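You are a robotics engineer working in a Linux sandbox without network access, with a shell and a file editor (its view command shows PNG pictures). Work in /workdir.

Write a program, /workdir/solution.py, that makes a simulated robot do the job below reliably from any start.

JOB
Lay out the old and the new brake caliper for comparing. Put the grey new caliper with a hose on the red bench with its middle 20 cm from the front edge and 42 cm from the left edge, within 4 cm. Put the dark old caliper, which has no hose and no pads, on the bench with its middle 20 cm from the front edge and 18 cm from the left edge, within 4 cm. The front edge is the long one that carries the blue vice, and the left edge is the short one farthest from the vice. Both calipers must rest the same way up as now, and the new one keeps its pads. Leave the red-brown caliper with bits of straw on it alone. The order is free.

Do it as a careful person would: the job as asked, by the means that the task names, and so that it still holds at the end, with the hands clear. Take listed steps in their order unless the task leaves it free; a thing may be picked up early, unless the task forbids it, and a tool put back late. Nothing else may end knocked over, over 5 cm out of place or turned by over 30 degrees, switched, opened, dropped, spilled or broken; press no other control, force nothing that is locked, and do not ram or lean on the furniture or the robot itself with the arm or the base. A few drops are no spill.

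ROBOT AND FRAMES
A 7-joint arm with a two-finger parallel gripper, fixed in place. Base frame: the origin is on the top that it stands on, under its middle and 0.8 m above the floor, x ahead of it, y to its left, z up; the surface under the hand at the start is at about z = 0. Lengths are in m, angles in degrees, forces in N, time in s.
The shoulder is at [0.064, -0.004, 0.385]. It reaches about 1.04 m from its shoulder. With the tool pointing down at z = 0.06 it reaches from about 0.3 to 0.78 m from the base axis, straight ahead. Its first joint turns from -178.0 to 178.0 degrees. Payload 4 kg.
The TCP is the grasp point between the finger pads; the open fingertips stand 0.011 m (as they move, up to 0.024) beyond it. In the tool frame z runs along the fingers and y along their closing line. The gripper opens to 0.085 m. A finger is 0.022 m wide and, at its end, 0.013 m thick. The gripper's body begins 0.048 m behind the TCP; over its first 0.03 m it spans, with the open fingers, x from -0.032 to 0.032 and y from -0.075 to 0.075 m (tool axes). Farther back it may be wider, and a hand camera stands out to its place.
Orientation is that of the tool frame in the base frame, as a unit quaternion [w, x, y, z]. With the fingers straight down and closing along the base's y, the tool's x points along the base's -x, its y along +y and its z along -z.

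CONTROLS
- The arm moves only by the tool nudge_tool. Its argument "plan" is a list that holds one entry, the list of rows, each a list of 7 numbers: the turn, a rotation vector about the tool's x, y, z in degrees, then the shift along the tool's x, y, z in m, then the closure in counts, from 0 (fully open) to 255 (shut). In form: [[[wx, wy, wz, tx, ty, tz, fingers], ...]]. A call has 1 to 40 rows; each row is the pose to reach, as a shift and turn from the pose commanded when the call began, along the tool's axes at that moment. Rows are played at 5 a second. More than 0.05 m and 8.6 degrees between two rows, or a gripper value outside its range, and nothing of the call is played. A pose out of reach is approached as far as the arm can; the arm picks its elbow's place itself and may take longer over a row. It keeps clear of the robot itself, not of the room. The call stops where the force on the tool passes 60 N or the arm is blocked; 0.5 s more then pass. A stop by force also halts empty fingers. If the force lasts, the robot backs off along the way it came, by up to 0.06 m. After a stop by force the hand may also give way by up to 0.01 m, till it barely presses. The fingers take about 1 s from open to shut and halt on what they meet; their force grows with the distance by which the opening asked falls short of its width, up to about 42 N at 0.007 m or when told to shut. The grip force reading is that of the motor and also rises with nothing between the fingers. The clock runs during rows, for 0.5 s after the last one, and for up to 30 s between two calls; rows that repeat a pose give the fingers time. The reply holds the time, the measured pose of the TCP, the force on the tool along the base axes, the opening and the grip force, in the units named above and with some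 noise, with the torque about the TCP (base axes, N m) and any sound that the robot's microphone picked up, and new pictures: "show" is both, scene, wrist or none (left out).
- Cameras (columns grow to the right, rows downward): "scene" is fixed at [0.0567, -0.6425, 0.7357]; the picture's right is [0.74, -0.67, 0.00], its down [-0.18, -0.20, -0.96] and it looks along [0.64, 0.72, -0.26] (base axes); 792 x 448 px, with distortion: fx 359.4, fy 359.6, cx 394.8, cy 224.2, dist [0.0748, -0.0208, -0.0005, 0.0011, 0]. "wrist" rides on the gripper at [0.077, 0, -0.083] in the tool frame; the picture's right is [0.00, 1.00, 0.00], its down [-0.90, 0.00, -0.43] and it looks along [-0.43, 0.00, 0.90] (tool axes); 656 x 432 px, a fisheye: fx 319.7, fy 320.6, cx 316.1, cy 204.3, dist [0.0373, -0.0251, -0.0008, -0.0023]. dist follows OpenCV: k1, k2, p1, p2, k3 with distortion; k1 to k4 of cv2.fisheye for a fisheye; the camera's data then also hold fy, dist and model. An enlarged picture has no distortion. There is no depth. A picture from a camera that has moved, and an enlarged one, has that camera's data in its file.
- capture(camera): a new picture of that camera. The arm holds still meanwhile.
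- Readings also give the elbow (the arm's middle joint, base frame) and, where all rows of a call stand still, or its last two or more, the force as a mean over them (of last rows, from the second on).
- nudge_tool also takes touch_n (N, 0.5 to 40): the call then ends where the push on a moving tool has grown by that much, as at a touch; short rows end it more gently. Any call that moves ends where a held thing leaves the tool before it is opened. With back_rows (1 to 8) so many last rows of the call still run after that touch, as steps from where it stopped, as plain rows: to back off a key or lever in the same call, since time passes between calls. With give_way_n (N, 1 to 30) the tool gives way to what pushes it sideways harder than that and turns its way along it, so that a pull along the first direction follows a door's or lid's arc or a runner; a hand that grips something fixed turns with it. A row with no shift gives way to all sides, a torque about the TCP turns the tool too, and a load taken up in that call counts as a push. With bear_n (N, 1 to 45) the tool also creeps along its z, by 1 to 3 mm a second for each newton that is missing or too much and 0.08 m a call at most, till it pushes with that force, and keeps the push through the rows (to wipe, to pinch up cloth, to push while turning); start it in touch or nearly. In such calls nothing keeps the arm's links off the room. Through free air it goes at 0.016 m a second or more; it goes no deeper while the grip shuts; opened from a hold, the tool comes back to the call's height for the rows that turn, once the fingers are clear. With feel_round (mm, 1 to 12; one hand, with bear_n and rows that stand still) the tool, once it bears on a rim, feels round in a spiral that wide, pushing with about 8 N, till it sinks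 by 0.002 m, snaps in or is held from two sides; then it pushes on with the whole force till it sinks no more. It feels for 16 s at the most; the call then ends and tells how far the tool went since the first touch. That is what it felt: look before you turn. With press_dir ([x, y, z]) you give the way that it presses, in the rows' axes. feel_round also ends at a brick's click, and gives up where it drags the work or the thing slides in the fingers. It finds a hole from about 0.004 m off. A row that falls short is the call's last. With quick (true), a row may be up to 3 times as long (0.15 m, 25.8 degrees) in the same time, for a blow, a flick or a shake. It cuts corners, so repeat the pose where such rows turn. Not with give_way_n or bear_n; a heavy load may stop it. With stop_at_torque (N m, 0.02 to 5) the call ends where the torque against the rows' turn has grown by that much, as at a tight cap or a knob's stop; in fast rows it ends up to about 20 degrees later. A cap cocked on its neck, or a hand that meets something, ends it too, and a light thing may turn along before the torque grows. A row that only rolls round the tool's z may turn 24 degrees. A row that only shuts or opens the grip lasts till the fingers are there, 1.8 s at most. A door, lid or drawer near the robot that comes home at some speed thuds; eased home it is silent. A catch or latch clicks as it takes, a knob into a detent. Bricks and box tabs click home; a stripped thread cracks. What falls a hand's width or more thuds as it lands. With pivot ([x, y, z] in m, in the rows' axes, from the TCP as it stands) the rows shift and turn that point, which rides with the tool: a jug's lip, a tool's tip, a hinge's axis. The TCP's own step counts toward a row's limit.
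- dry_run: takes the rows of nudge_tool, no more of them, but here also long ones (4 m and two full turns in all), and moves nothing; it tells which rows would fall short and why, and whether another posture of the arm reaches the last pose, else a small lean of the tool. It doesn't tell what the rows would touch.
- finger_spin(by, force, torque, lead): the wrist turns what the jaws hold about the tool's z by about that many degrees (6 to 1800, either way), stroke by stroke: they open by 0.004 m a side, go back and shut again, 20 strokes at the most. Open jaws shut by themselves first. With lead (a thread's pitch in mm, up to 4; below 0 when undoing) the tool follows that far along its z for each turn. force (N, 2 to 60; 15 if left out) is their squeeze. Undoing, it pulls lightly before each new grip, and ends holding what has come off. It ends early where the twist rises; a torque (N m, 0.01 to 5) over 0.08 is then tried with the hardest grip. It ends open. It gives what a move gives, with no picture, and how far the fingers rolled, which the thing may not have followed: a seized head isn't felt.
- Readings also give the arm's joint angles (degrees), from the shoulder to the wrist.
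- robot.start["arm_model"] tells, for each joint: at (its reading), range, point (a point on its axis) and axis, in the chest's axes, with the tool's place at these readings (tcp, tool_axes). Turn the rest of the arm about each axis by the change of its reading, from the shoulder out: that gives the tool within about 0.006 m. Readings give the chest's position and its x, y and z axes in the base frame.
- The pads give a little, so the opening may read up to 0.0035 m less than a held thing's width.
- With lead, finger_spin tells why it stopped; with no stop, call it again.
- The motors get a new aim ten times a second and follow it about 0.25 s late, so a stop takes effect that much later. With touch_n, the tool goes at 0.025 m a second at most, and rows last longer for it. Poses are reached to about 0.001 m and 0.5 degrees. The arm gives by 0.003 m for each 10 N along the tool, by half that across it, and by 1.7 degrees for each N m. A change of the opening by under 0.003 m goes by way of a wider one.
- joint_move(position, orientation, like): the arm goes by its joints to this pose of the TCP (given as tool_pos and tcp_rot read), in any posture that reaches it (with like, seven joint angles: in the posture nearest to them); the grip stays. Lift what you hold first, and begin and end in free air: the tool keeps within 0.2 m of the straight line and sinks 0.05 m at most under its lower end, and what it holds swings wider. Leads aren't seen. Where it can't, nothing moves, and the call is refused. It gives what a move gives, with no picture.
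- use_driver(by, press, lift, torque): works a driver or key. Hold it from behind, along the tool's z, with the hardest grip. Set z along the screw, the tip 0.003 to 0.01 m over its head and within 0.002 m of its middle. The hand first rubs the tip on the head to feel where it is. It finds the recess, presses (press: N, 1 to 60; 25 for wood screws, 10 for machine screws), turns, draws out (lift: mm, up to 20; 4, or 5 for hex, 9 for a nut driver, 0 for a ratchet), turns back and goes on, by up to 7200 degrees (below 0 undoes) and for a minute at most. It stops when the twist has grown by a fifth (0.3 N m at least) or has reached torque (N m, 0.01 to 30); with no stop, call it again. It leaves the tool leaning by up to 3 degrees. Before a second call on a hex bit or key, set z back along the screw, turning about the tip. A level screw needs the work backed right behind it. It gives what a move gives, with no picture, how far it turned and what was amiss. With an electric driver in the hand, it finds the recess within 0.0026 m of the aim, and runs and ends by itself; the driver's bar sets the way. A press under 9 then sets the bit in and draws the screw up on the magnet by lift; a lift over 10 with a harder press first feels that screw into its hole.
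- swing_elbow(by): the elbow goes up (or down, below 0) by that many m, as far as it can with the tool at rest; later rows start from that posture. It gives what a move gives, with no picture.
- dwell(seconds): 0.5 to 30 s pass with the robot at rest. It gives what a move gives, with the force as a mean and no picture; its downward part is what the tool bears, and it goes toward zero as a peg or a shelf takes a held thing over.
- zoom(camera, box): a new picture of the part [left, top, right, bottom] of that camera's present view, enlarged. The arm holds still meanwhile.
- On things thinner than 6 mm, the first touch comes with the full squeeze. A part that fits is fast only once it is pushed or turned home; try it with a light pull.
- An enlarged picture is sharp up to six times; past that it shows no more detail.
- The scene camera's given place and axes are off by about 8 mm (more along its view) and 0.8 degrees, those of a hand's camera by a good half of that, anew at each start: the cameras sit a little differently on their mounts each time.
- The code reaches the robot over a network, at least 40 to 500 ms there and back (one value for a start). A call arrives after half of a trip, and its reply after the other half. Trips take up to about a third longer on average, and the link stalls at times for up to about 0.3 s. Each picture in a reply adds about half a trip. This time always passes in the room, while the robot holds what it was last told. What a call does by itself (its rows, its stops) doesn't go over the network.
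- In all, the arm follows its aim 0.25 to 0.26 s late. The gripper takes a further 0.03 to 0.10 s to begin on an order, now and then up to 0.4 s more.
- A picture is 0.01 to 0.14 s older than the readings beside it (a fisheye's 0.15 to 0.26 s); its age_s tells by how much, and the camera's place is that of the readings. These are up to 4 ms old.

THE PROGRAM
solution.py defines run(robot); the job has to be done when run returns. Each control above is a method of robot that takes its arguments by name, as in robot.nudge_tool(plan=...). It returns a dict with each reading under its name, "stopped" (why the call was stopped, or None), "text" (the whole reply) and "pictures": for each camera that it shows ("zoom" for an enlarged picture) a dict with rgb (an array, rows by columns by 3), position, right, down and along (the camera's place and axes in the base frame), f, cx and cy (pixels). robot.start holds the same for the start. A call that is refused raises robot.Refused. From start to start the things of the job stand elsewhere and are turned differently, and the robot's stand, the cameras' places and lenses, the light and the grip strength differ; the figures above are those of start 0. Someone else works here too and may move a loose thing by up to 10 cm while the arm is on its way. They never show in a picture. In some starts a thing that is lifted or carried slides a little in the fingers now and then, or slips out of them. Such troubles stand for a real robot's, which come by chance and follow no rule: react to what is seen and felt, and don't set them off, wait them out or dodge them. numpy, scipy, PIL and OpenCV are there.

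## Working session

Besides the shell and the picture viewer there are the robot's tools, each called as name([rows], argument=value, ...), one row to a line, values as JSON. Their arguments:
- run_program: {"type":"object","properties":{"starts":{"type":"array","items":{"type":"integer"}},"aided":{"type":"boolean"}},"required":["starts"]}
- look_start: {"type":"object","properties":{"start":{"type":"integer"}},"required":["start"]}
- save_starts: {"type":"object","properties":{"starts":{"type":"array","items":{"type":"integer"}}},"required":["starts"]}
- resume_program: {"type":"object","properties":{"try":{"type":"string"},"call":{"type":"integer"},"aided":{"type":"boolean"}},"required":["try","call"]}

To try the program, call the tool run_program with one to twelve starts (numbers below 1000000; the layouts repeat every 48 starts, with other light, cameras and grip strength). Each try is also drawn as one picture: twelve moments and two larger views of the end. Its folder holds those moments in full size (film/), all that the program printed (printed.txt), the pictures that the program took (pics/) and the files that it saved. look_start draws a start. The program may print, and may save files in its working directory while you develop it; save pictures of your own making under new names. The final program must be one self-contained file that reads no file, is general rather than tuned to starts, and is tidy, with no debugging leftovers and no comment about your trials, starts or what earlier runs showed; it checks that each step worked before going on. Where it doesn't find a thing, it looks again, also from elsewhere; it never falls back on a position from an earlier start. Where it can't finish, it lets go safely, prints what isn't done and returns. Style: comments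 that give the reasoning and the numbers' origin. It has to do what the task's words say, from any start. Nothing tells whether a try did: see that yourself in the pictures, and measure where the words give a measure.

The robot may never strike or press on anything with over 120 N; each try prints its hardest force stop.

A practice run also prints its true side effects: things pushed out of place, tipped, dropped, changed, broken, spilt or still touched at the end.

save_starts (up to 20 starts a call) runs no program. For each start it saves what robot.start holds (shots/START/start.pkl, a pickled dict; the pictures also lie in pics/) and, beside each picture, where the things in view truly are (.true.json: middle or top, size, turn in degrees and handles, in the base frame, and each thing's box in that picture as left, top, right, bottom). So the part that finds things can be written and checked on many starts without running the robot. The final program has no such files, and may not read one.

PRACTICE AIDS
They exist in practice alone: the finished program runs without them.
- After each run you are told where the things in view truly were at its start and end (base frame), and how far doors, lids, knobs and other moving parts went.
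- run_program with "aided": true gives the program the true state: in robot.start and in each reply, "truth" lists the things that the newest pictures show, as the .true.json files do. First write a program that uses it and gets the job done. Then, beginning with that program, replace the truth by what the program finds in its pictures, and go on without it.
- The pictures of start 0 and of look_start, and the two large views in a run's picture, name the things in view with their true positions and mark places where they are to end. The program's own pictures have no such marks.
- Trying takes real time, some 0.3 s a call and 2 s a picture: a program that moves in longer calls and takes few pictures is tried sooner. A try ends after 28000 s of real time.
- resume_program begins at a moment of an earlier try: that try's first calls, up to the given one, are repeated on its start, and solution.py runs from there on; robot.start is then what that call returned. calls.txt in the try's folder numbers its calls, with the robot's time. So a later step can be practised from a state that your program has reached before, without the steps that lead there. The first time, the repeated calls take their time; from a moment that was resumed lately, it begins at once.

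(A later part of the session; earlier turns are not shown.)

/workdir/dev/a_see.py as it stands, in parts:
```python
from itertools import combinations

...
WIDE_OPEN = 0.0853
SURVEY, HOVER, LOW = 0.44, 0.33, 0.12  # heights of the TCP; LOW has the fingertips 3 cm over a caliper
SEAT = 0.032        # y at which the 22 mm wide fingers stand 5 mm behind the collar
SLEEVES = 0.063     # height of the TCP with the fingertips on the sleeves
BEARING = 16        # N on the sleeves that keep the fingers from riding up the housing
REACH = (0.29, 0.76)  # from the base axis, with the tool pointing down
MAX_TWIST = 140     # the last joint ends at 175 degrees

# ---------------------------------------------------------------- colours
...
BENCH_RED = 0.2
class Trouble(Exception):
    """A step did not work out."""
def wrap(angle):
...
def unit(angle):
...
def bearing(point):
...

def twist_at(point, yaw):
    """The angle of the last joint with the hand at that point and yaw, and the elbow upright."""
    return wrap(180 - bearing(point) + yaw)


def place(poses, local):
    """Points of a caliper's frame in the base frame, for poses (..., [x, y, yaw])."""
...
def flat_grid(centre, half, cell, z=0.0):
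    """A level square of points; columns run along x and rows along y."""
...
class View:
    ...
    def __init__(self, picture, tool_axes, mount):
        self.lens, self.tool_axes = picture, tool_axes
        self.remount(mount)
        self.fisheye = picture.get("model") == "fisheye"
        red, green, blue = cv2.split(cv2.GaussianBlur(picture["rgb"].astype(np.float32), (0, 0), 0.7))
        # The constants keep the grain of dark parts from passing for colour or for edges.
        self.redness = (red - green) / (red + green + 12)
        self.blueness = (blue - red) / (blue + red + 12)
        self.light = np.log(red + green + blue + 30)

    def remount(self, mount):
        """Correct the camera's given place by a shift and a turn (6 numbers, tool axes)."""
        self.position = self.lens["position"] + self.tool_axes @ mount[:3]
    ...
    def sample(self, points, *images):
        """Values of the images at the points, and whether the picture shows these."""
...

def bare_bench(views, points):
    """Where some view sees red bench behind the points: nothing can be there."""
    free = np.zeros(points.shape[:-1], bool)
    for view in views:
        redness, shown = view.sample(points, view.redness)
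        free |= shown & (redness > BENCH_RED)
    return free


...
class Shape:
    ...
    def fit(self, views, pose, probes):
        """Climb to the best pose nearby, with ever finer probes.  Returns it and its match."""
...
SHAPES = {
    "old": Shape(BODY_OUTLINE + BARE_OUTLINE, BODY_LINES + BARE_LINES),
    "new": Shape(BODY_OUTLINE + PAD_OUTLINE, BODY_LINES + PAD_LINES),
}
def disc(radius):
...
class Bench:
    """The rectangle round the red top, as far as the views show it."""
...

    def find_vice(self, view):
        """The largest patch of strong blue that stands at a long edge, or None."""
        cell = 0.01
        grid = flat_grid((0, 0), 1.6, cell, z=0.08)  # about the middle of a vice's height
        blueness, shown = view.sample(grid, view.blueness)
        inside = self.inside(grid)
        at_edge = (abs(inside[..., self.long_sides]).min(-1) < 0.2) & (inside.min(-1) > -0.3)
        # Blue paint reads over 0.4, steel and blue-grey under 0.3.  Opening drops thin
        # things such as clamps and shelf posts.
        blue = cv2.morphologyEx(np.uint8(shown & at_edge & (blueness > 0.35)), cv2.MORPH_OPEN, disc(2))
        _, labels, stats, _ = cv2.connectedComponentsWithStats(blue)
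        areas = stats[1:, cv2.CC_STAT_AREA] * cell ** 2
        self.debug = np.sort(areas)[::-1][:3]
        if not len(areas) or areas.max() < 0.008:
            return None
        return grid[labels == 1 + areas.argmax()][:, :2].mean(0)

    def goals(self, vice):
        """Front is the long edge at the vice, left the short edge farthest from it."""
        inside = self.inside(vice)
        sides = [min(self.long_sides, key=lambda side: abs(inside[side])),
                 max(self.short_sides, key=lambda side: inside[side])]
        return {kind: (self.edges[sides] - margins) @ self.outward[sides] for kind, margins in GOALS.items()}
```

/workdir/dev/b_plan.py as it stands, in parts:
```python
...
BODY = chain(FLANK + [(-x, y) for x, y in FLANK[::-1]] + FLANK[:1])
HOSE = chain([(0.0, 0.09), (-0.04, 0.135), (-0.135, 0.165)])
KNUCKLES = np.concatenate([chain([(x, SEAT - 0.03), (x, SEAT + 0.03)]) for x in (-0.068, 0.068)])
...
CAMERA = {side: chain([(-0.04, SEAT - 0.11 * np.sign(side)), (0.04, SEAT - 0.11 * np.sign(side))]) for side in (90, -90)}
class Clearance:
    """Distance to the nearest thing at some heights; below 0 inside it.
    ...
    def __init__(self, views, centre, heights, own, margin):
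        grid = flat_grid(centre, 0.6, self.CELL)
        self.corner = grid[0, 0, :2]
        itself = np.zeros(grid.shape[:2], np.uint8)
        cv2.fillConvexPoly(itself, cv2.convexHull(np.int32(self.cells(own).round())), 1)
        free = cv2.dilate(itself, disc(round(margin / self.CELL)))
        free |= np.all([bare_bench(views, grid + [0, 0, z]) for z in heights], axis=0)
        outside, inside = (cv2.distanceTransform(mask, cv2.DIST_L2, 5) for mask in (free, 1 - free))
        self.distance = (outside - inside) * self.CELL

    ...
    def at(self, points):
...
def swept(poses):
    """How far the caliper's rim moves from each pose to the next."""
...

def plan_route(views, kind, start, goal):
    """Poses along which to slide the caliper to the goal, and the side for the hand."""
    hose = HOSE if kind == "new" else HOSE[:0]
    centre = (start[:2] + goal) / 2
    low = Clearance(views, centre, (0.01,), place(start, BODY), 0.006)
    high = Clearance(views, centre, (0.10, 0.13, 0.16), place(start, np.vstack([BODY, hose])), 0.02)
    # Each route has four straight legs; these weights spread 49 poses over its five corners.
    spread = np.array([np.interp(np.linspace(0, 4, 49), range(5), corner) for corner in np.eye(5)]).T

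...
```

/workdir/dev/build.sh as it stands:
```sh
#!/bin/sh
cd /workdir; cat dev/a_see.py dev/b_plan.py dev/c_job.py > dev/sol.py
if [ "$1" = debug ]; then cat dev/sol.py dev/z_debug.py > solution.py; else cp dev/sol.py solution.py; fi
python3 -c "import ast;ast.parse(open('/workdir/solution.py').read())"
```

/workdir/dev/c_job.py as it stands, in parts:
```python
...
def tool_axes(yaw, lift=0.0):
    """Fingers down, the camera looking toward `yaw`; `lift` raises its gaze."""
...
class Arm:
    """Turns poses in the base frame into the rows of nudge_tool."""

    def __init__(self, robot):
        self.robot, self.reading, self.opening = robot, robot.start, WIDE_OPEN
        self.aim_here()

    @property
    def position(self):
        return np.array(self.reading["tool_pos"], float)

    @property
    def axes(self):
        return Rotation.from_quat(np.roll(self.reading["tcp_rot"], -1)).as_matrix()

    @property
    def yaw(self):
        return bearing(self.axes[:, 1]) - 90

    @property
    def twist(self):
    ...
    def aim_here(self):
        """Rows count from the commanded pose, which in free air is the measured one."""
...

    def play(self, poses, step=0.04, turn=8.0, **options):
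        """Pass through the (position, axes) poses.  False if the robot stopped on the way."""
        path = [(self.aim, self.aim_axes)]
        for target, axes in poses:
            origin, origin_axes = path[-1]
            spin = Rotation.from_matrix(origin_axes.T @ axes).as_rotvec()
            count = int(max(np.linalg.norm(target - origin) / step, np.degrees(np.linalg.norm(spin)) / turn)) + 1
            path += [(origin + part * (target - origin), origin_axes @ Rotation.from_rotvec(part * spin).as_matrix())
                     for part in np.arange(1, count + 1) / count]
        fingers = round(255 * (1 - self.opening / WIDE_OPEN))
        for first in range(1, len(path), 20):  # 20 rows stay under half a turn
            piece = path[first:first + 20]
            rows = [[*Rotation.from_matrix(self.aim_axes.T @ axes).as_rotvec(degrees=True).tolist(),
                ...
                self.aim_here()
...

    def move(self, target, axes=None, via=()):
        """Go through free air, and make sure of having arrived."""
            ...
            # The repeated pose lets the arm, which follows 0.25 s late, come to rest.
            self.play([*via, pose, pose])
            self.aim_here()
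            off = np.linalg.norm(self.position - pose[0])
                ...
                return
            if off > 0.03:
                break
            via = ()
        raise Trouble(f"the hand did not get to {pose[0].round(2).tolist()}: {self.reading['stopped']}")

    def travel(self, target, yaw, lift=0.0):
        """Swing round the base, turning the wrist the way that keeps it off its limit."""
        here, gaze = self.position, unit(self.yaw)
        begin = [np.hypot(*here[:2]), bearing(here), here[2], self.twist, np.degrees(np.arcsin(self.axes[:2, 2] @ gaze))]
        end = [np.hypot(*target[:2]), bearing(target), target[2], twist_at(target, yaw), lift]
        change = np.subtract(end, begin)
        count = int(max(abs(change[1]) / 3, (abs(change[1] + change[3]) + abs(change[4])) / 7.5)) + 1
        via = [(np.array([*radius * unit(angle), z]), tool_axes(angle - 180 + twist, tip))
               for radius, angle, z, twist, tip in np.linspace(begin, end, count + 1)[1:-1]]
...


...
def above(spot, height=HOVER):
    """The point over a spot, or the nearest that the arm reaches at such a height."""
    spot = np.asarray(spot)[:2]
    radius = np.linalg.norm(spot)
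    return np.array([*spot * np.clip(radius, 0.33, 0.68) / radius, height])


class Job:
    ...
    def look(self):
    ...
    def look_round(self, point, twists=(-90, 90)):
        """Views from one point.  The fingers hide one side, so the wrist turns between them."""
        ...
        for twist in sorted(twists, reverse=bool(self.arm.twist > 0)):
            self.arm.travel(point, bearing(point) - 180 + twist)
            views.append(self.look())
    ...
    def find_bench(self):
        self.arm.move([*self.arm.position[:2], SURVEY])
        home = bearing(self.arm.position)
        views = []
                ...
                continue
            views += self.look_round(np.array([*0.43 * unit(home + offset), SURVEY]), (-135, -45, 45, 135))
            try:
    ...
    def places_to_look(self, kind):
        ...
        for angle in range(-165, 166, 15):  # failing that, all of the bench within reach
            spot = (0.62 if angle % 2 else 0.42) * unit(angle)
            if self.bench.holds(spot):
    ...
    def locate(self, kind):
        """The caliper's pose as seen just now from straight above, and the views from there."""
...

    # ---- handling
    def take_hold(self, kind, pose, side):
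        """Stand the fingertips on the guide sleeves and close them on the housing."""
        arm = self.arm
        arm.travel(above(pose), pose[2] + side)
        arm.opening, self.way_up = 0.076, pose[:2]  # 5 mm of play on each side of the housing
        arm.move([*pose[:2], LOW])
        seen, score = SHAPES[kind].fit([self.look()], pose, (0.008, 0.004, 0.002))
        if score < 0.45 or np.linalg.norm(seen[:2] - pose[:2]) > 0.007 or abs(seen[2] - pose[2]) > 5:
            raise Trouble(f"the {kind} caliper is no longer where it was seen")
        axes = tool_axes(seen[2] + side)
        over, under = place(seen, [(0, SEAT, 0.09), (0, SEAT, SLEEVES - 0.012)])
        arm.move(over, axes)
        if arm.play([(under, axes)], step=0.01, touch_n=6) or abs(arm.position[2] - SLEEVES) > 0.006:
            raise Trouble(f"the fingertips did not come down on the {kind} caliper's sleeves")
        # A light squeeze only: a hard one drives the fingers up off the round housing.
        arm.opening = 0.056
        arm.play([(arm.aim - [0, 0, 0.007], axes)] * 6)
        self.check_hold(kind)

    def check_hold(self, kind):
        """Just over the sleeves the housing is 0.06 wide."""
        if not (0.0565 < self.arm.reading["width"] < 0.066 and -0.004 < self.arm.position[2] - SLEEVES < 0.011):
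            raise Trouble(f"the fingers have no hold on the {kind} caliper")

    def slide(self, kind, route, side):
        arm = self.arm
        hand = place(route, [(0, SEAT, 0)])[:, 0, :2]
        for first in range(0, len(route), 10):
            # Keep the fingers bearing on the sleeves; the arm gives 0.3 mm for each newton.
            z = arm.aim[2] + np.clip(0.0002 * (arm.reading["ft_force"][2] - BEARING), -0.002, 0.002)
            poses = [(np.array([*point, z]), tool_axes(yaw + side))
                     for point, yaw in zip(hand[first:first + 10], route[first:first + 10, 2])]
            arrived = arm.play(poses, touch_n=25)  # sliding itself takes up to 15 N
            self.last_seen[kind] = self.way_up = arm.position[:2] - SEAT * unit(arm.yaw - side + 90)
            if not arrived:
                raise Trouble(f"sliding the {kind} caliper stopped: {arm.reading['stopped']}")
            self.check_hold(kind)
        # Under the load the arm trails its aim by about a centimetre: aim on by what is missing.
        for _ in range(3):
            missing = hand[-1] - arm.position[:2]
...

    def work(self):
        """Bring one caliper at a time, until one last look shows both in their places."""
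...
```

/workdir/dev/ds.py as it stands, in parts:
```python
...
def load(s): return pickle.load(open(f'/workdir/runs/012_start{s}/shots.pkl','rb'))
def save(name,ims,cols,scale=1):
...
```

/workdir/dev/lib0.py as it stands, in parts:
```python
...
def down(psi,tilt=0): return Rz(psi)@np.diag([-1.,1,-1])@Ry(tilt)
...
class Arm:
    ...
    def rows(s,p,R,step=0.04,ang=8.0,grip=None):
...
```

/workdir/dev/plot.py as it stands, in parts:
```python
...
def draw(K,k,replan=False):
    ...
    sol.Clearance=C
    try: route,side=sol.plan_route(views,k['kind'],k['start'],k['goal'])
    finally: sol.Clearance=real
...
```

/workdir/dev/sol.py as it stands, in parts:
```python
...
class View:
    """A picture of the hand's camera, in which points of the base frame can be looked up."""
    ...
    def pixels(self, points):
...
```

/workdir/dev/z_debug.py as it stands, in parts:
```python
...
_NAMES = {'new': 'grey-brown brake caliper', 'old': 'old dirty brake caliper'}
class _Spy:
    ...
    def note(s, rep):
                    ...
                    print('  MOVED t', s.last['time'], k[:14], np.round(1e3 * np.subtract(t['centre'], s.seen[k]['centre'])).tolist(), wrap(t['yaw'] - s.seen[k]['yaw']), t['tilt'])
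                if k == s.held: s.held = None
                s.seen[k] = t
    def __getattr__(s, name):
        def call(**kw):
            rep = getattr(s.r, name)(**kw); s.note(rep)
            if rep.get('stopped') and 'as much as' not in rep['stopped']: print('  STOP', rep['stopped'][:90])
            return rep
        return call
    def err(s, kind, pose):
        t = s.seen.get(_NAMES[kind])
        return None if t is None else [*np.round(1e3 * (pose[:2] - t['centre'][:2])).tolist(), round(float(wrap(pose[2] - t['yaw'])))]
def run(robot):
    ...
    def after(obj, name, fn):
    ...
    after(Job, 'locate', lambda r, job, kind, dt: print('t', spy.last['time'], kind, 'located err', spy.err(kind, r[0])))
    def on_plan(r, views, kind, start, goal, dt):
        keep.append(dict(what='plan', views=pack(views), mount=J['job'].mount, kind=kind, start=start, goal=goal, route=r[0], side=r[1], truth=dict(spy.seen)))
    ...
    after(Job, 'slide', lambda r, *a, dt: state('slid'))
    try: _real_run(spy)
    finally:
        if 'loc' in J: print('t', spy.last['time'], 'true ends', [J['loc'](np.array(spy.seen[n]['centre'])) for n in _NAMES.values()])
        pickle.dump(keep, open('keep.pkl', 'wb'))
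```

```bash
cd /workdir && python3 - <<'E'
import re
p='dev/a_see.py'; s=open(p).read()
old=s[s.index('    def find_vice(self, view):'):s.index('    def goals(self, vice):')]
new='''    def find_vice(self, view):
        """The largest patch of strong blue that stands at a long edge, or None."""
        # Walls and floor give the camera's colour cast.  Over it blue paint reads about 0.45,
        # and blue-grey things under 0.3.  Opening drops thin things: clamps, shelf posts.
        cast = np.median(view.blueness[(view.redness < 0.1) & (view.light > np.log(90))])
        solid = cv2.morphologyEx(view.blueness - cast, cv2.MORPH_OPEN, disc(4))
        cell = 0.01
        grid = flat_grid((0, 0), 1.6, cell, z=0.08)  # about the middle of a vice's height
        inside = self.inside(grid)
        at_edge = (abs(inside[..., self.long_sides]).min(-1) < 0.2) & (inside.min(-1) > -0.3)
        _, labels, stats, _ = cv2.connectedComponentsWithStats(np.uint8(at_edge & (view.sample(grid, solid)[0] > 0.33)))
        areas = stats[1:, cv2.CC_STAT_AREA] * cell ** 2
        if not len(areas) or areas.max() < 0.005:
            return None
        return grid[labels == 1 + areas.argmax()][:, :2].mean(0)

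'''
s=s.replace(old,new)
s=s.replace('''REACH = (0.29, 0.76)  # from the base axis, with the tool pointing down
MAX_TWIST = 140     # the last joint ends at 175 degrees
''','''TRAIL = 0.015       # by so much the hand trails its aim while it drags a caliper
AXIS = np.array([0.06, 0.0])  # of the first joint, as the arm's model gives it
REACH = (0.245, 0.72)  # from that axis with the tool pointing down: elbow shut, arm stretched
MAX_TWIST = 150     # the last joint ends at 175 degrees
''')
s=s.replace('''def twist_at(point, yaw):
    """The angle of the last joint with the hand at that point and yaw, and the elbow upright."""
    return wrap(180 - bearing(point) + yaw)
''','''def polar(point):
    """Radius and bearing round the arm's first joint."""
    offset = np.asarray(point)[..., :2] - AXIS
    return np.linalg.norm(offset, axis=-1), bearing(offset)


def from_polar(radius, angle, z):
    return np.array([*AXIS + radius * unit(angle), z])


def twist_at(point, yaw):
    """The angle of the last joint with the hand at that point and yaw, and the elbow upright."""
    return wrap(180 - polar(point)[1] + yaw)
''')
s=s.replace('''        self.light = np.log(red + green + blue + 30)
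''','''        self.light = np.log(red + green + blue + 30)
        # Cords are only a few pixels wide, and blur lets the red shine through: widen them.
        self.bare = cv2.erode(self.redness, disc(1))
''')
s=s.replace('''        redness, shown = view.sample(points, view.redness)
        free |= shown & (redness > BENCH_RED)''','''        redness, shown = view.sample(points, view.bare if wary else view.redness)
        free |= shown & (redness > BENCH_RED)''').replace('def bare_bench(views, points):','def bare_bench(views, points, wary=False):')
open(p,'w').write(s)

p='dev/b_plan.py'; s=open(p).read()
s=s.replace("bare_bench(views, grid + [0, 0, z])","bare_bench(views, grid + [0, 0, z], wary=True)")
s=s[:s.index('def plan_route(')]+'''def plan_routes(views, kind, start, goal):
    """Ways to slide the caliper to the goal, the best first: its poses, and the side for the hand."""
    hose = HOSE if kind == "new" else HOSE[:0]
    centre = (start[:2] + goal) / 2
    low = Clearance(views, centre, np.arange(0.005, 0.06, 0.0125), place(start, BODY), 0.006)
    high = Clearance(views, centre, np.arange(0.10, 0.16, 0.0125), place(start, np.vstack([BODY, hose])), 0.02)
    # Each route has four straight legs; these weights spread 49 poses over its five corners.
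    spread = np.array([np.interp(np.linspace(0, 4, 49), range(5), corner) for corner in np.eye(5)]).T

    def burden(poses, side):
        """Nearness to things and to the arm's limits.  It costs e times more with every 12 mm,
        so a route keeps to the middle of a gap."""
        hand = place(poses, [(0, SEAT, 0)])[..., 0, :]
        radius, angle = polar(hand)
        # Depth in a blind spot says little, so high up it costs no more than touching.
        gaps = np.concatenate([np.maximum(low.at(place(poses, BODY)), -0.02),
                               np.maximum(high.at(place(poses, np.vstack([KNUCKLES, CAMERA[side], hose]))), 0),
                               np.stack([radius - REACH[0] - 2 * TRAIL, REACH[1] - radius], -1)], -1)
        twist = twist_at(hand[:, :1], start[2] + side) + poses[..., 2] - start[2] - (angle - angle[:, :1])
        return np.exp(-gaps / 0.012).sum(-1) + np.maximum(abs(twist) - MAX_TWIST, 0) / 2

    def route_cost(corners, side):
        poses = spread @ corners
        return (swept(poses) * (1 + burden(poses, side)[:, 1:])).sum(-1)

    def ending_cost(ending):
        side, turn = ending
        poses = np.array([[start, [*goal, start[2] + turn]]])
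        # From behind, the camera sees less of the caliper, and would be close over a hose.
        handicap = 0 if side > 0 else 5.0 if kind == "new" else 0.2
        return swept(poses).sum() + 0.05 * burden(poses, side).sum() + handicap

    for side, turn in sorted(product((90, -90), range(-120, 121, 15)), key=ending_cost)[:12]:
        # Draw routes at random, and draw again round the best tenth.
        random = np.random.default_rng(0)
        corners = np.linspace(start, [*goal, start[2] + turn], 5)
        scatter = np.array([(0, 0, 0), *[(0.05, 0.05, 15)] * 3, (0, 0, 0)])
        for _ in range(30):
            routes = corners + scatter * random.normal(size=(300, 5, 3))
            best = routes[np.argsort(route_cost(routes, side))[:30]]
            corners, scatter = best.mean(0), 0.6 * best.std(0) + 0.4 * scatter
        along = np.r_[0, np.cumsum(swept(corners))]
        stations = np.linspace(0, along[-1], int(along[-1] / 0.008) + 2)
        route = np.stack([np.interp(stations, along, column) for column in corners.T], -1)
        if low.at(place(route, BODY)).min() > -0.015:  # no deeper than a blur or a blind spot explains
            yield route, side
'''
open(p,'w').write(s)
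p='dev/a_see.py'; s=open(p).read()
s=s.replace('from itertools import combinations','from itertools import combinations, product'); open(p,'w').write(s)

p='dev/c_job.py'; s=open(p).read()
a=s.index('    def play(self'); b=s.index('    def move(self')
s=s[:a]+'''    def rows(self, poses):
        fingers = round(255 * (1 - self.opening / WIDE_OPEN))
        return [[[*Rotation.from_matrix(self.aim_axes.T @ axes).as_rotvec(degrees=True).tolist(),
                  *(self.aim_axes.T @ (position - self.aim)).tolist(), fingers] for position, axes in poses]]

    def can_pass(self, poses):
        """Whether the arm reaches all of up to 40 (position, axes) poses, one after the other."""
        return "fall short" not in self.robot.dry_run(plan=self.rows(poses))["text"]

    def play(self, poses, step=0.04, turn=8.0, **options):
        """Pass through the (position, axes) poses.  False if the robot halted on the way."""
        path = [(self.aim, self.aim_axes)]
        for target, axes in poses:
            origin, origin_axes = path[-1]
            spin = Rotation.from_matrix(origin_axes.T @ axes).as_rotvec()
            count = int(max(np.linalg.norm(target - origin) / step, np.degrees(np.linalg.norm(spin)) / turn)) + 1
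            path += [(origin + part * (target - origin), origin_axes @ Rotation.from_rotvec(part * spin).as_matrix())
                     for part in np.arange(1, count + 1) / count]
        for first in range(1, len(path), 20):  # 20 rows stay under half a turn
            piece = path[first:first + 20]
            self.reading = self.robot.nudge_tool(plan=self.rows(piece), **options)
            self.halt = self.reading["stopped"] or ("out of reach" if "out of reach" in self.reading["text"] else None)
            if self.halt:
                self.aim_here()
                return False
            self.aim, self.aim_axes = piece[-1]
        return True

'''+s[b:]
s=s.replace('''        self.robot, self.reading, self.opening = robot, robot.start, WIDE_OPEN
''','''        self.robot, self.reading, self.opening = robot, robot.start, WIDE_OPEN
        self.halt = None  # why the last move ended early
''')
s=s.replace('''    @property
    def yaw(self):''','''    @property
    def force(self):
        return np.array(self.reading["ft_force"], float)

    @property
    def yaw(self):''')
s=s.replace('''    def move(self, target, axes=None, via=()):''','''    def move(self, target, axes=None, via=(), **options):''')
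s=s.replace('''            self.play([*via, pose, pose])
''','''            self.play([*via, pose, pose], **options)
''')
s=s.replace('''            if off > 0.03:
                break
            via = ()
        raise Trouble(f"the hand did not get to {pose[0].round(2).tolist()}: {self.reading['stopped']}")''','''            if off > 0.03 or self.reading["stopped"]:
                break
            via = ()
        raise Trouble(f"the hand did not get to {pose[0].round(2).tolist()}: {self.halt}")''')
s=s.replace('''        begin = [np.hypot(*here[:2]), bearing(here), here[2], self.twist, np.degrees(np.arcsin(self.axes[:2, 2] @ gaze))]
        end = [np.hypot(*target[:2]), bearing(target), target[2], twist_at(target, yaw), lift]''','''        begin = [*polar(here), here[2], self.twist, np.degrees(np.arcsin(self.axes[:2, 2] @ gaze))]
        end = [*polar(target), target[2], twist_at(target, yaw), lift]''')
s=s.replace("(np.array([*radius * unit(angle), z]), tool_axes(","(from_polar(radius, angle, z), tool_axes(")
s=s.replace('''    spot = np.asarray(spot)[:2]
    radius = np.linalg.norm(spot)
    return np.array([*spot * np.clip(radius, 0.33, 0.68) / radius, height])
''','''    radius, angle = polar(spot)
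    return from_polar(np.clip(radius, 0.30, 0.65), angle, height)


def hand_poses(route, side, z):
    """Where the hand is while it holds the caliper at these poses."""
    return [(place(pose, [(0, SEAT, z)])[0], tool_axes(pose[2] + side)) for pose in route]
''')
s=s.replace("self.arm.travel(point, bearing(point) - 180 + twist)","self.arm.travel(point, polar(point)[1] - 180 + twist)")
s=s.replace("home = bearing(self.arm.position)","home = polar(self.arm.position)[1]")
s=s.replace("np.array([*0.43 * unit(home + offset), SURVEY])","from_polar(0.39, home + offset, SURVEY)")
s=s.replace('''            spot = (0.62 if angle % 2 else 0.42) * unit(angle)''','''            spot = from_polar(0.58 if angle % 2 else 0.38, angle, 0)[:2]''')
a=s.index('    # ---- handling'); b=s.index('    def work(self)')
s=s[:a]+'''    # ---- handling
    def choose_route(self, kind, pose, views):
        """The best route that the arm can follow.  It leaves the hand turned for it, over the caliper."""
        for route, side in plan_routes(views, kind, pose, self.goals[kind]):
            self.arm.travel(above(pose), pose[2] + side)
            poses = hand_poses(route[np.linspace(0, len(route) - 1, 30).astype(int)], side, SLEEVES)
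            # The aim runs ahead of the hand, so the reach must hold beyond the end too.
            (before, _), (end, axes) = poses[-5], poses[-1]
            if self.arm.can_pass([*poses, (end + TRAIL * np.r_[unit(bearing(end - before)), 0], axes)]):
                return route, side
        raise Trouble(f"there is no clear way to slide the {kind} caliper to its place")

    def check_unmoved(self, kind, pose):
        """Someone may have moved the caliper while the hand was on its way.  Returns its pose now."""
        seen, score = SHAPES[kind].fit([self.look()], pose, (0.008, 0.004, 0.002))
        if score < 0.45 or np.linalg.norm(seen[:2] - pose[:2]) > 0.007 or abs(seen[2] - pose[2]) > 5:
            raise Trouble(f"the {kind} caliper is no longer where it was seen")
        return seen

    def bear_down(self):
        """The aim's height for the right push on the sleeves; the arm gives 0.3 mm for each newton."""
        return self.arm.aim[2] + np.clip(0.00025 * (self.arm.force[2] - BEARING), -0.003, 0.003)

    def take_hold(self, kind, pose, side):
        """Stand the fingertips on the guide sleeves and close them on the housing."""
        arm = self.arm
        self.check_unmoved(kind, pose)
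        arm.opening, self.way_up = 0.076, pose[:2]  # 5 mm of play on each side of the housing
        # Straight over its middle the view was clear.  Feel the way down all the same.
        arm.move([*pose[:2], LOW], touch_n=8)
        seen = self.check_unmoved(kind, pose)
        [(over, axes)] = hand_poses([seen], side, 0.09)
        arm.move(over, axes, touch_n=8)
        touched = not arm.play(hand_poses([seen], side, SLEEVES - 0.012), step=0.01, touch_n=6)
        if not touched or abs(arm.position[2] - SLEEVES) > 0.006:
            raise Trouble(f"the fingertips did not come down on the {kind} caliper's sleeves")
        # A light squeeze only: a hard one drives the fingers up off the round housing.
        arm.opening = 0.056
        arm.play([(arm.aim - [0, 0, 0.006], axes)] * 6)
        arm.play([(np.array([*arm.aim[:2], self.bear_down()]), axes)] * 2)
        self.check_hold(kind)

    def check_hold(self, kind):
        """Just over the sleeves the housing is 0.06 wide."""
        if not (0.0565 < self.arm.reading["width"] < 0.066 and -0.004 < self.arm.position[2] - SLEEVES < 0.011):
            raise Trouble(f"the fingers have no hold on the {kind} caliper")

    def slide(self, kind, route, side):
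        arm = self.arm

        def drag(poses, **options):
            arrived = arm.play(poses, touch_n=32, **options)  # the bench's friction takes 15 to 20 N
            self.last_seen[kind] = self.way_up = arm.position[:2] - SEAT * unit(arm.yaw - side + 90)
            if not arrived:
                raise Trouble(f"sliding the {kind} caliper ended early: {arm.halt}")
            self.check_hold(kind)

        for first in range(0, len(route), 10):
            drag(hand_poses(route[first:first + 10], side, self.bear_down()))
        # Under the load the hand trails its aim: aim on by what is missing.
        [(end, axes)] = hand_poses(route[-1:], side, 0)
        for _ in range(3):
            missing = (end - arm.position) * [1, 1, 0]
            if not 0.003 < np.linalg.norm(missing) < 2 * TRAIL:
                break
            drag([(arm.aim + missing, axes)] * 2, step=0.005)

    def let_go(self):
        """Release whatever is in the fingers and rise the way the hand came down."""
        arm = self.arm
        if self.way_up is not None:
            # First take the sideways load off, or the arm springs on as the fingers open.
            arm.play([(np.array([*arm.position[:2], arm.aim[2]]), arm.aim_axes)] * 2)
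            arm.opening = 0.076
            arm.play([(arm.position, arm.aim_axes)] * 4)
            arm.move([*arm.position[:2], max(arm.position[2], LOW - 0.02)])
            arm.move(above(self.way_up), via=[(np.array([*self.way_up, max(arm.position[2], LOW)]), arm.aim_axes)])
        arm.opening, self.way_up = WIDE_OPEN, None

    def bring(self, kind, views):
        pose, close_views = self.locate(kind)
        views = views + close_views
        if np.linalg.norm(pose[:2] - self.goals[kind]) > 0.25:  # a long way needs a look from its middle too
            views += self.look_round(above((pose[:2] + self.goals[kind]) / 2))
        route, side = self.choose_route(kind, pose, views)
        try:
            self.take_hold(kind, pose, side)
            self.slide(kind, route, side)
        finally:
            self.let_go()

'''+s[b:]
open(p,'w').write(s)

p='dev/z_debug.py'; s=open(p).read()
s=s.replace("""                if k == s.held: s.held = None
""","")
s=s.replace("""            if rep.get('stopped') and 'as much as' not in rep['stopped']: print('  STOP', rep['stopped'][:90])
""","""            if rep.get('stopped') and 'as much as' not in rep['stopped']: print('  STOP', rep['stopped'][:90])
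            if name == 'dry_run' and 'fall short' in rep['text']: print('  DRY', rep['text'][:110])
            if name == 'nudge_tool' and 'out of reach' in rep['text']: print('  SHORT', rep['text'][rep['text'].index('out of reach') + 45:][:90])
            if name == 'nudge_tool': s.log.append((s.held, rep['time'], rep['tool_pos'], rep['tcp_rot'], rep['ft_force'], rep['ft_torque'], rep['width'], rep['joint angles'], {k: (v['centre'], v['yaw'], v['tilt']) for k, v in s.seen.items() if k in _NAMES.values()}))
""")
a=s.index("    def on_plan("); b=s.index("    try: _real_run")
s=s[:a]+'''    def on_plan(r, job, kind, start, views, dt):
        keep.append(dict(what='plan', views=pack(views), mount=job.mount, kind=kind, start=start, goal=job.goals[kind], route=r[0], side=r[1], truth=dict(spy.seen)))
        print('  side', r[1], 'n', len(r[0]), 'turn', np.round(r[0][:, 2] - start[2])[np.linspace(0, len(r[0]) - 1, 5).astype(int)].tolist(), '%.0fs' % dt)
    after(Job, 'choose_route', on_plan)
    def state(tag, job):
        l = spy.last; print('  ', tag, 'z', l['tool_pos'][2], 'w', l['width'], 'F', np.round(l['ft_force']).tolist(), 'lag', np.round(1e3 * (job.arm.position - job.arm.aim)).tolist(), 'j', np.round(l['joint angles'])[[2, 3, 6]].tolist())
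    def on_hold(r, job, kind, *a, dt): spy.held = _NAMES[kind]; state('hold', job)
    after(Job, 'take_hold', on_hold)
    after(Job, 'slide', lambda r, job, *a, dt: state('slid', job))
    def on_look(*a, dt): spy.held = None
    after(Job, 'look_over_goals', on_look)
'''+s[b:]
s=s.replace("pickle.dump(keep, open('keep.pkl', 'wb'))","pickle.dump(keep, open('keep.pkl', 'wb')); pickle.dump(spy.log, open('log.pkl', 'wb'))")
open(p,'w').write(s)

p='dev/plot.py'; s=open(p).read()
s=s.replace("route,side=sol.plan_route(views,k['kind'],k['start'],k['goal'])","route,side=next(sol.plan_routes(views,k['kind'],k['start'],k['goal']))")
open(p,'w').write(s)
E
dev/build.sh debug; cat > dev/t13.py <<'E'
import sys; sys.path.insert(0,'dev')
from t12 import *
for s,W,F,rot,o in sets:
    v=Bench(W+[F]).find_vice(F)
    print(s,None if v is None else np.round((Rz(-rot)@(np.r_[v,0]-o))[:2],2),end='; ')
E
python3 dev/t13.py; echo; python3 dev/plot.py runs/013_start5 2 replan
```

```text
5 [-0.06 -0.81]; 7 None; 8 [-0.06 -0.78]; 11 [-0.04 -0.73]; 12 [-0.04 -0.79]; 13 None; 16 [-0.03 -0.73]; 19 None; 22 [-0.07 -0.83]; 31 None; 32 [-0.06 -0.77]; 33 [-0.03 -0.72]; 0 [-0.06 -0.8 ]; 5 [-0.06 -0.82]; 
90 [[0.454, 0.535, -110.533], [0.403, 0.524, -101.856], [0.359, 0.489, -96.73], [0.316, 0.452, -91.927], [0.255, 0.433, -91.946], [0.193, 0.414, -91.966], [0.132, 0.395, -91.986], [0.081, 0.371, -95.712], [0.054, 0.335, -108.886]]
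```

View /workdir/view/a.png

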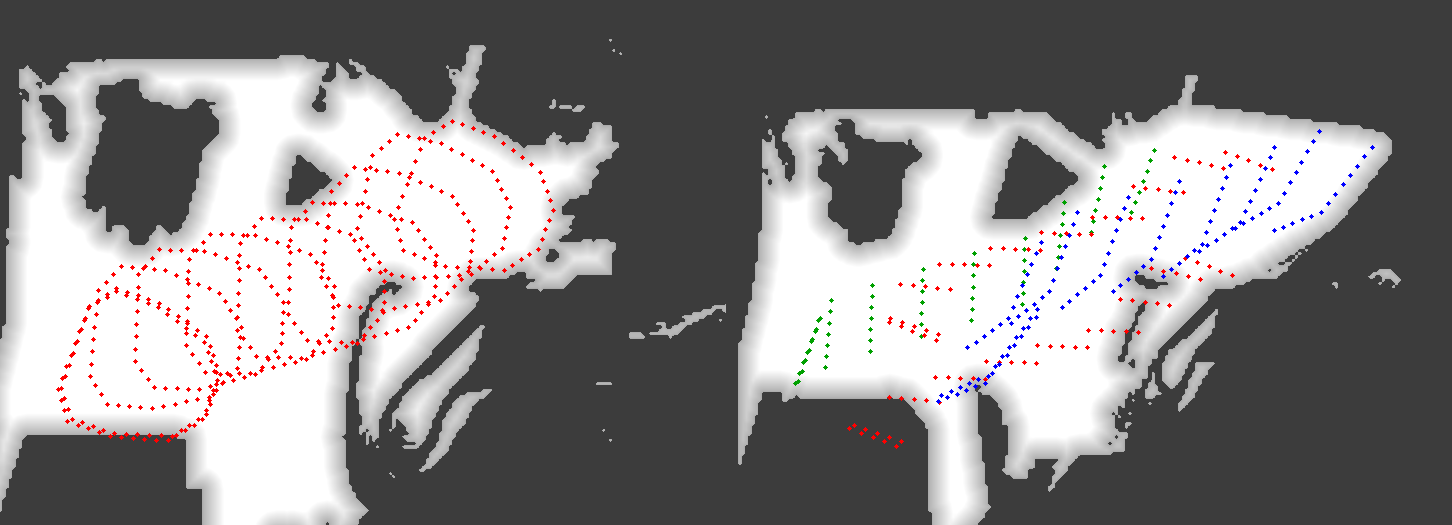

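```bash
cd /workdir && cat > dev/t14.py <<'E'
import sys; sys.path.insert(0,'dev')
from ds import *
from sol import *
K=pickle.load(open('runs/013_start5/keep.pkl','rb'))
ims=[K[0]['views'][i][0]['rgb'] for i in (5,6)]+[K[-1]['views'][i][0]['rgb'] for i in (0,1)]
save('a.png',ims,2,1)
print([np.round(K[0]['views'][i][0]['position'],3) for i in (5,6)])
E
python3 dev/t14.py; ls runs/013_start5/film
```

```text
[array([-0.032,  0.418,  0.442]), array([0.121, 0.399, 0.445])]
00_0s.png
01_31s.png
02_67s.png
03_91s.png
04_126s.png
05_167s.png
06_199s.png
07_259s.png
08_324s.png
09_411s.png
10_511s.png
11_620s.png
```

View /workdir/view/a.png

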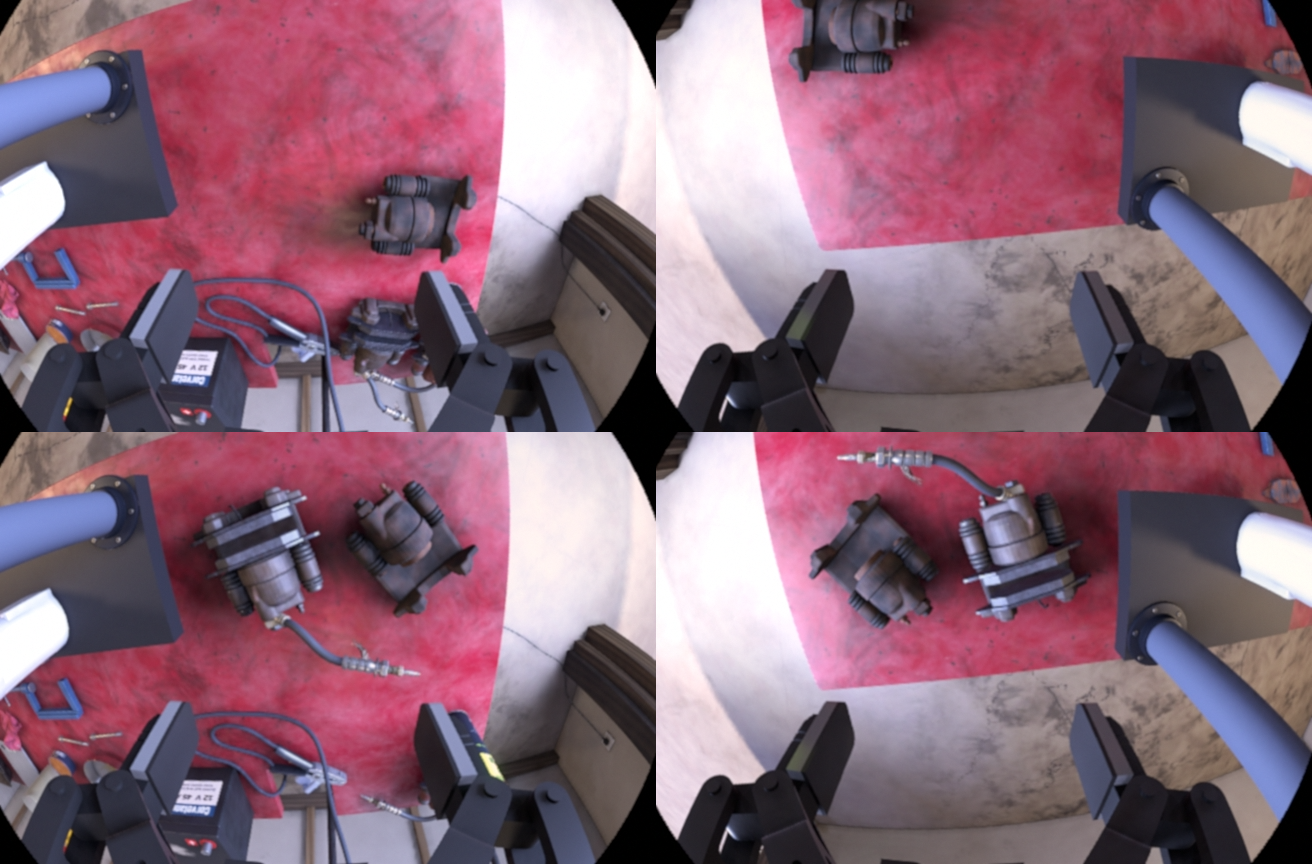

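```bash
cd /workdir && cat > dev/t14.py <<'E'
import sys; sys.path.insert(0,'dev')
from ds import *
from sol import *
K=pickle.load(open('runs/013_start5/keep.pkl','rb'))[0]
A,B=[View(*K['views'][i],K['mount']) for i in (5,6)]
for a,b in (((143,51),(463,213)),((131,51),(474,224)),((176,206),(469,57)),((166,214),(479,58))):
    r=least_squares(lambda p:np.r_[np.subtract(A.pixels(p),a),np.subtract(B.pixels(p),b)],[0,.2,.05])
    print(r.x.round(3),r.fun.round(1))
E
python3 dev/t14.py
```

```text
[-0.087  0.217  0.07 ] [-2.  -0.  -2.1 -0.7]
[-0.088  0.215  0.098] [-3.6 -0.  -3.8 -1.3]
[0.12  0.216 0.073] [-0.2  0.  -0.1 -0. ]
[0.119 0.213 0.097] [ 1.1 -0.1  0.9  0.1]
```

```bash
cd /workdir && python3 - <<'E'
p='dev/b_plan.py'; s=open(p).read()
s=s.replace('''        free |= np.all([bare_bench(views, grid + [0, 0, z], wary=True) for z in heights], axis=0)
''','''        empty = [bare_bench(views, grid + [0, 0, z], wary=True) for z in heights]
        # The robot's stand hides its surroundings.  Its plate is over a caliper's top, and
        # the arm itself knows where it is, so only what lies on the bench counts there.
        at_stand = polar(grid)[0] < STAND + 0.08
        free |= np.where(at_stand, empty[0] | (heights[0] > SLEEVES), np.all(empty, axis=0))
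''')
s=s.replace('''                               np.stack([radius - REACH[0] - 2 * TRAIL, REACH[1] - radius], -1)], -1)''','''                               polar(place(poses, KNUCKLES[::2]))[0] - STAND,
                               np.stack([radius - REACH[0] - 2 * TRAIL, REACH[1] - radius], -1)], -1)''')
open(p,'w').write(s)
p='dev/a_see.py'; s=open(p).read()
s=s.replace('''MAX_TWIST = 150 ''','''STAND = 0.225       # from that axis to the farthest corner of the plate under the arm
MAX_TWIST = 150 ''')
open(p,'w').write(s)
E
dev/build.sh debug; time python3 dev/plot.py runs/013_start5 2 replan
```

```text
90 [[0.454, 0.535, -110.533], [0.407, 0.524, -99.409], [0.365, 0.49, -92.697], [0.321, 0.456, -86.912], [0.262, 0.433, -86.908], [0.203, 0.41, -86.903], [0.144, 0.387, -86.899], [0.089, 0.36, -85.318]]
real	0m5.233s
user	0m4.762s
sys	0m0.880s
```

run_program(starts=[5,33], aided=true)

```text
start 5: the program ran to its end; ended at 232 s after 93 calls; force stops 0; side effects: none; picture: runs/017_start5/film.png
truly, at the start (base frame, m): grey-brown brake caliper middle [0.454, 0.484, 0.036], turned -110.0 degrees; red workbench top top [0.23, -0.2, 0.0], turned -90.0 degrees; old dirty brake caliper middle [0.194, 0.542, 0.036], turned 168.0 degrees; spray button middle [0.391, 0.623, 0.214], slid to -0.0 (shut 0.0, open 0.003); old dirty brake caliper piston middle [0.194, 0.543, 0.037], slid to 0.0084 (shut 0.0, open 0.016); brake cleaner can middle [0.391, 0.623, 0.103], turned -160.0 degrees; old dirty brake caliper bleed screw middle [0.158, 0.477, 0.039], turned to 0.0 degrees (shut 0.0, open 90.0); clean new outer brake pad middle [0.392, 0.507, 0.041], turned -110.0 degrees; clean new inner brake pad middle [0.436, 0.491, 0.041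], turned -110.0 degrees; red charger clamp middle [0.593, 0.452, 0.235], turned 25.0 degrees; red clamp lever middle [0.59, 0.451, 0.208], turned to 5.7 degrees (shut 0.0, open 24.0); hose fitting middle [0.522, 0.456, 0.061], turned to 0.0 degrees (shut 0.0, open 10.0); brake hose middle [0.531, 0.464, 0.071], turned to 0.1 degrees (shut 0.0, open 50.0); brake hose middle [0.542, 0.47, 0.08], turned to -0.0 degrees (shut 0.0, open 50.0); brake hose middle [0.555, 0.473, 0.088], turned to 0.1 degrees (shut 0.0, open 50.0); black charger clamp middle [0.447, 0.346, 0.012], turned 56.0 degrees
truly, at the end (base frame, m): grey-brown brake caliper middle [0.05, 0.278, 0.036], turned -51.0 degrees; red workbench top top [0.23, -0.2, 0.0], turned -90.0 degrees; old dirty brake caliper middle [0.052, 0.518, 0.036], turned 165.0 degrees; brake hose middle [0.111, 0.433, 0.111], turned to -0.0 degrees (shut 0.0, open 50.0); brake hose middle [0.118, 0.386, 0.101], turned to 0.5 degrees (shut 0.0, open 50.0); brake hose middle [0.115, 0.372, 0.095], turned to -0.2 degrees (shut 0.0, open 50.0); brake hose middle [0.11, 0.358, 0.088], turned to 0.5 degrees (shut 0.0, open 50.0); brake hose middle [0.106, 0.346, 0.08], turned to -0.2 degrees (shut 0.0, open 50.0); brake hose middle [0.106, 0.333, 0.071], turned to 0.6 degrees (shut 0.0, open 50.0); hose fitting middle [0.108, 0.322, 0.061], turned to 0.0 degrees (shut 0.0, open 10.0); grey-brown brake caliper bleed screw middle [0.091, 0.34, 0.039], turned to 0.0 degrees (shut 0.0, open 90.0); old dirty brake caliper bleed screw middle [0.012, 0.455, 0.039], turned to 0.0 degrees (shut 0.0, open 90.0); grey-brown brake caliper left sleeve middle [0.039, 0.332, 0.035], slid to -0.0 (shut 0.0, open 0.058); old dirty brake caliper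 left sleeve middle [0.093, 0.481, 0.035], slid to 0.0 (shut 0.0, open 0.058); clean new inner brake pad middle [0.035, 0.266, 0.041], turned -51.0 degrees; old dirty brake caliper piston middle [0.052, 0.518, 0.037], slid to 0.0084 (shut 0.0, open 0.016)
truly, parts that move: spray button slides from 0 (shut) to 3 (open) mm: -0 at the start, -0 to -0 on the way, -0 at the end; old dirty brake caliper piston slides from 0 (shut) to 16 (open) mm: 8.4 at the start, 8.4 to 8.4 on the way, 8.4 at the end; old dirty brake caliper bleed screw turns from 0 (shut) to 90 (open) degrees: 0 at the start, 0 to 0 on the way, 0 at the end; red clamp lever turns from 0 (shut) to 24 (open) degrees: 5.7 at the start, 5.7 to 5.7 on the way, 5.7 at the end; hose fitting turns from 0 (shut) to 10 (open) degrees: 0 at the start, 0 to 0 on the way, 0 at the end; brake hose turns from 0 (shut) to 50 (open) degrees: 0.1 at the start, 0.1 to 0.2 on the way, 0.2 at the end; brake hose turns from 0 (shut) to 50 (open) degrees: -0 at the start, -0.1 to -0 on the way, -0.1 at the end; brake hose turns from 0 (shut) to 50 (open) degrees: 0.1 at the start, 0.1 to 0.1 on the way, 0.1 at the end
t 39.4 rot 0 views 7 goals [[0.051, 0.565], [0.05, 0.325]] mount [2.0, 5.0, 4.0]
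t 57.5 old located err [0.0, 2.0, 0]
  side 90 n 21 turn [-0.0, 0.0, 0.0, 0.0, -0.0] 3s
   hold z 0.0661 w 0.0611 F [-2.0, -6.0, 17.0] lag [-1.0, 2.0, 9.0] j [-14.0, 89.0, -12.0]
   slid z 0.0687 w 0.0596 F [9.0, 2.0, 13.0] lag [9.0, 6.0, 11.0] j [-9.0, 99.0, -28.0]
t 135.6 new located err [-1.0, 1.0, -1]
  DRY would fall short: row 30, 31 (row 30: the arm would meet the robot's body; short by 0.026 m and 0.0 degrees; n
  side 90 n 75 turn [0.0, 0.0, 14.0, 38.0, 60.0] 6s
   hold z 0.0658 w 0.0611 F [-6.0, -7.0, 17.0] lag [0.0, -1.0, 9.0] j [-16.0, 60.0, 101.0]
   slid z 0.0674 w 0.0598 F [-7.0, 6.0, 18.0] lag [-4.0, 6.0, 8.0] j [-0.0, 136.0, 86.0]
The old caliper lies upright 3 mm from its place.
The new caliper lies upright 3 mm from its place.
t 228.9 true ends [[0.05, 0.328], [0.052, 0.568]]

start 33: the program ran to its end; ended at 340 s after 160 calls; force stops 0; side effects: none; picture: runs/017_start33/film.png
truly, at the start (base frame, m): grey-brown brake caliper middle [0.628, 0.056, 0.036], turned -155.0 degrees; old dirty brake caliper middle [0.482, 0.24, 0.036], turned 51.0 degrees; red charger clamp middle [0.704, -0.064, 0.235], turned -20.0 degrees; red clamp lever middle [0.701, -0.063, 0.208], turned to 5.7 degrees (shut 0.0, open 24.0); brake hose middle [0.703, -0.03, 0.095], turned to -0.0 degrees (shut 0.0, open 50.0); brake hose middle [0.692, -0.022, 0.088], turned to 0.1 degrees (shut 0.0, open 50.0); brake hose middle [0.716, -0.036, 0.1], turned to 0.1 degrees (shut 0.0, open 50.0); brake hose middle [0.68, -0.015, 0.08], turned to -0.0 degrees (shut 0.0, open 50.0); brake hose middle [0.668, -0.012, 0.071], turned to 0.1 degrees (shut 0.0, open 50.0); car battery middle [0.403, -0.283, 0.096], turned -135.0 degrees; hose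 fitting middle [0.656, -0.011, 0.061], turned to 0.0 degrees (shut 0.0, open 10.0); black clamp lever middle [0.529, -0.064, 0.012], turned to -0.0 degrees (shut 0.0, open 24.0); brake hose middle [0.764, -0.041, 0.109], turned to -0.0 degrees (shut 0.0, open 50.0); black charger clamp middle [0.526, -0.036, 0.012], turned 11.0 degrees; red clamp lead middle [0.476, -0.074, -0.009]; clean new inner brake pad middle [0.62, 0.074, 0.041], turned -155.0 degrees
truly, at the end (base frame, m): grey-brown brake caliper middle [0.199, 0.196, 0.036], turned -67.0 degrees; red workbench top top [-0.014, -0.269, 0.0], turned -135.0 degrees; old dirty brake caliper middle [0.369, 0.351, 0.036], turned 20.0 degrees; brake hose middle [0.3, 0.328, 0.111], turned to -0.0 degrees (shut 0.0, open 50.0); brake hose middle [0.294, 0.28, 0.101], turned to 0.5 degrees (shut 0.0, open 50.0); brake hose middle [0.287, 0.268, 0.095], turned to -0.2 degrees (shut 0.0, open 50.0); brake hose middle [0.279, 0.256, 0.088], turned to 0.5 degrees (shut 0.0, open 50.0); brake hose middle [0.272, 0.245, 0.08], turned to -0.1 degrees (shut 0.0, open 50.0); brake hose middle [0.268, 0.233, 0.071], turned to 0.6 degrees (shut 0.0, open 50.0); hose fitting middle [0.267, 0.221, 0.061], turned to 0.0 degrees (shut 0.0, open 10.0); grey-brown brake caliper bleed screw middle [0.256, 0.244, 0.039], turned to 0.0 degrees (shut 0.0, open 90.0); grey-brown brake caliper left sleeve middle [0.203, 0.25, 0.035], slid to 0.0 (shut 0.0, open 0.058); old dirty brake caliper left sleeve middle [0.314, 0.359, 0.035], slid to 0.0 (shut 0.0, open 0.058); clean new inner brake pad middle [0.181, 0.188, 0.041], turned -67.0 degrees; old dirty brake caliper piston middle [0.369, 0.351, 0.037], slid to 0.0084 (shut 0.0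, open 0.016); grey-brown brake caliper right sleeve middle [0.241, 0.16, 0.035], slid to 0.0 (shut 0.0, open 0.058)
truly, parts that move: red clamp lever turns from 0 (shut) to 24 (open) degrees: 5.7 at the start, 5.7 to 5.7 on the way, 5.7 at the end; brake hose turns from 0 (shut) to 50 (open) degrees: -0 at the start, -0 to -0 on the way, -0 at the end; brake hose turns from 0 (shut) to 50 (open) degrees: 0.1 at the start, 0.1 to 0.1 on the way, 0.1 at the end; brake hose turns from 0 (shut) to 50 (open) degrees: 0.1 at the start, 0.1 to 0.1 on the way, 0.1 at the end; brake hose turns from 0 (shut) to 50 (open) degrees: -0 at the start, -0 to -0 on the way, -0 at the end; brake hose turns from 0 (shut) to 50 (open) degrees: 0.1 at the start, 0.1 to 0.2 on the way, 0.2 at the end; hose fitting turns from 0 (shut) to 10 (open) degrees: 0 at the start, 0 to 0 on the way, 0 at the end; black clamp lever turns from 0 (shut) to 24 (open) degrees: -0 at the start, -0 to -0 on the way, -0 at the end
t 30.6 rot -45 views 7 goals [[0.052, 0.563], [0.052, 0.323]] mount [-0.0, -2.0, -0.0]
t 79.6 old located err [-2.0, -0.0, 0]
  side 90 n 29 turn [-0.0, -0.0, -11.0, -25.0, -30.0] 4s
   hold z 0.0651 w 0.0616 F [-4.0, -2.0, 19.0] lag [0.0, -0.0, 8.0] j [3.0, 101.0, -68.0]
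  STOP stopped in row 3: the held thing left the tool; the commanded pose is now the measured one
Looking again: sliding the old caliper ended early: stopped in row 3: the held thing left the tool; the commanded pose is now the measured one.
t 149.3 new located err [-1.0, 2.0, -1]
  side 90 n 77 turn [0.0, 9.0, 39.0, 56.0, 90.0] 3s
   hold z 0.0658 w 0.0613 F [-6.0, -0.0, 17.0] lag [-0.0, -1.0, 8.0] j [17.0, 76.0, 126.0]
Looking again: sliding the new caliper ended early: stopped in row 10: the force on the tool changed by as much as was asked; the commanded pose now lies on the row's line, as far along as the tool got.
t 226.9 old located err [-1.0, 1.0, 0]
  side 90 n 8 turn [-0.0, -0.0, -0.0, 0.0, -0.0] 4s
   hold z 0.0654 w 0.0617 F [-2.0, -3.0, 16.0] lag [0.0, 1.0, 7.0] j [18.0, 104.0, -93.0]
   slid z 0.0654 w 0.0617 F [4.0, -10.0, 17.0] lag [5.0, -5.0, 7.0] j [20.0, 98.0, -100.0]
t 284.1 new located err [-2.0, 0.0, 0]
  side 90 n 20 turn [0.0, 6.0, 10.0, 21.0, 30.0] 4s
   hold z 0.0651 w 0.0619 F [-2.0, -3.0, 18.0] lag [0.0, -1.0, 6.0] j [-0.0, 135.0, 142.0]
   slid z 0.0655 w 0.0616 F [15.0, -0.0, 17.0] lag [8.0, 4.0, 6.0] j [2.0, 142.0, 143.0]
The old caliper lies upright 10 mm from its place.
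The new caliper lies upright 7 mm from its place.
t 338.3 true ends [[0.052, 0.33], [0.063, 0.559]]
```

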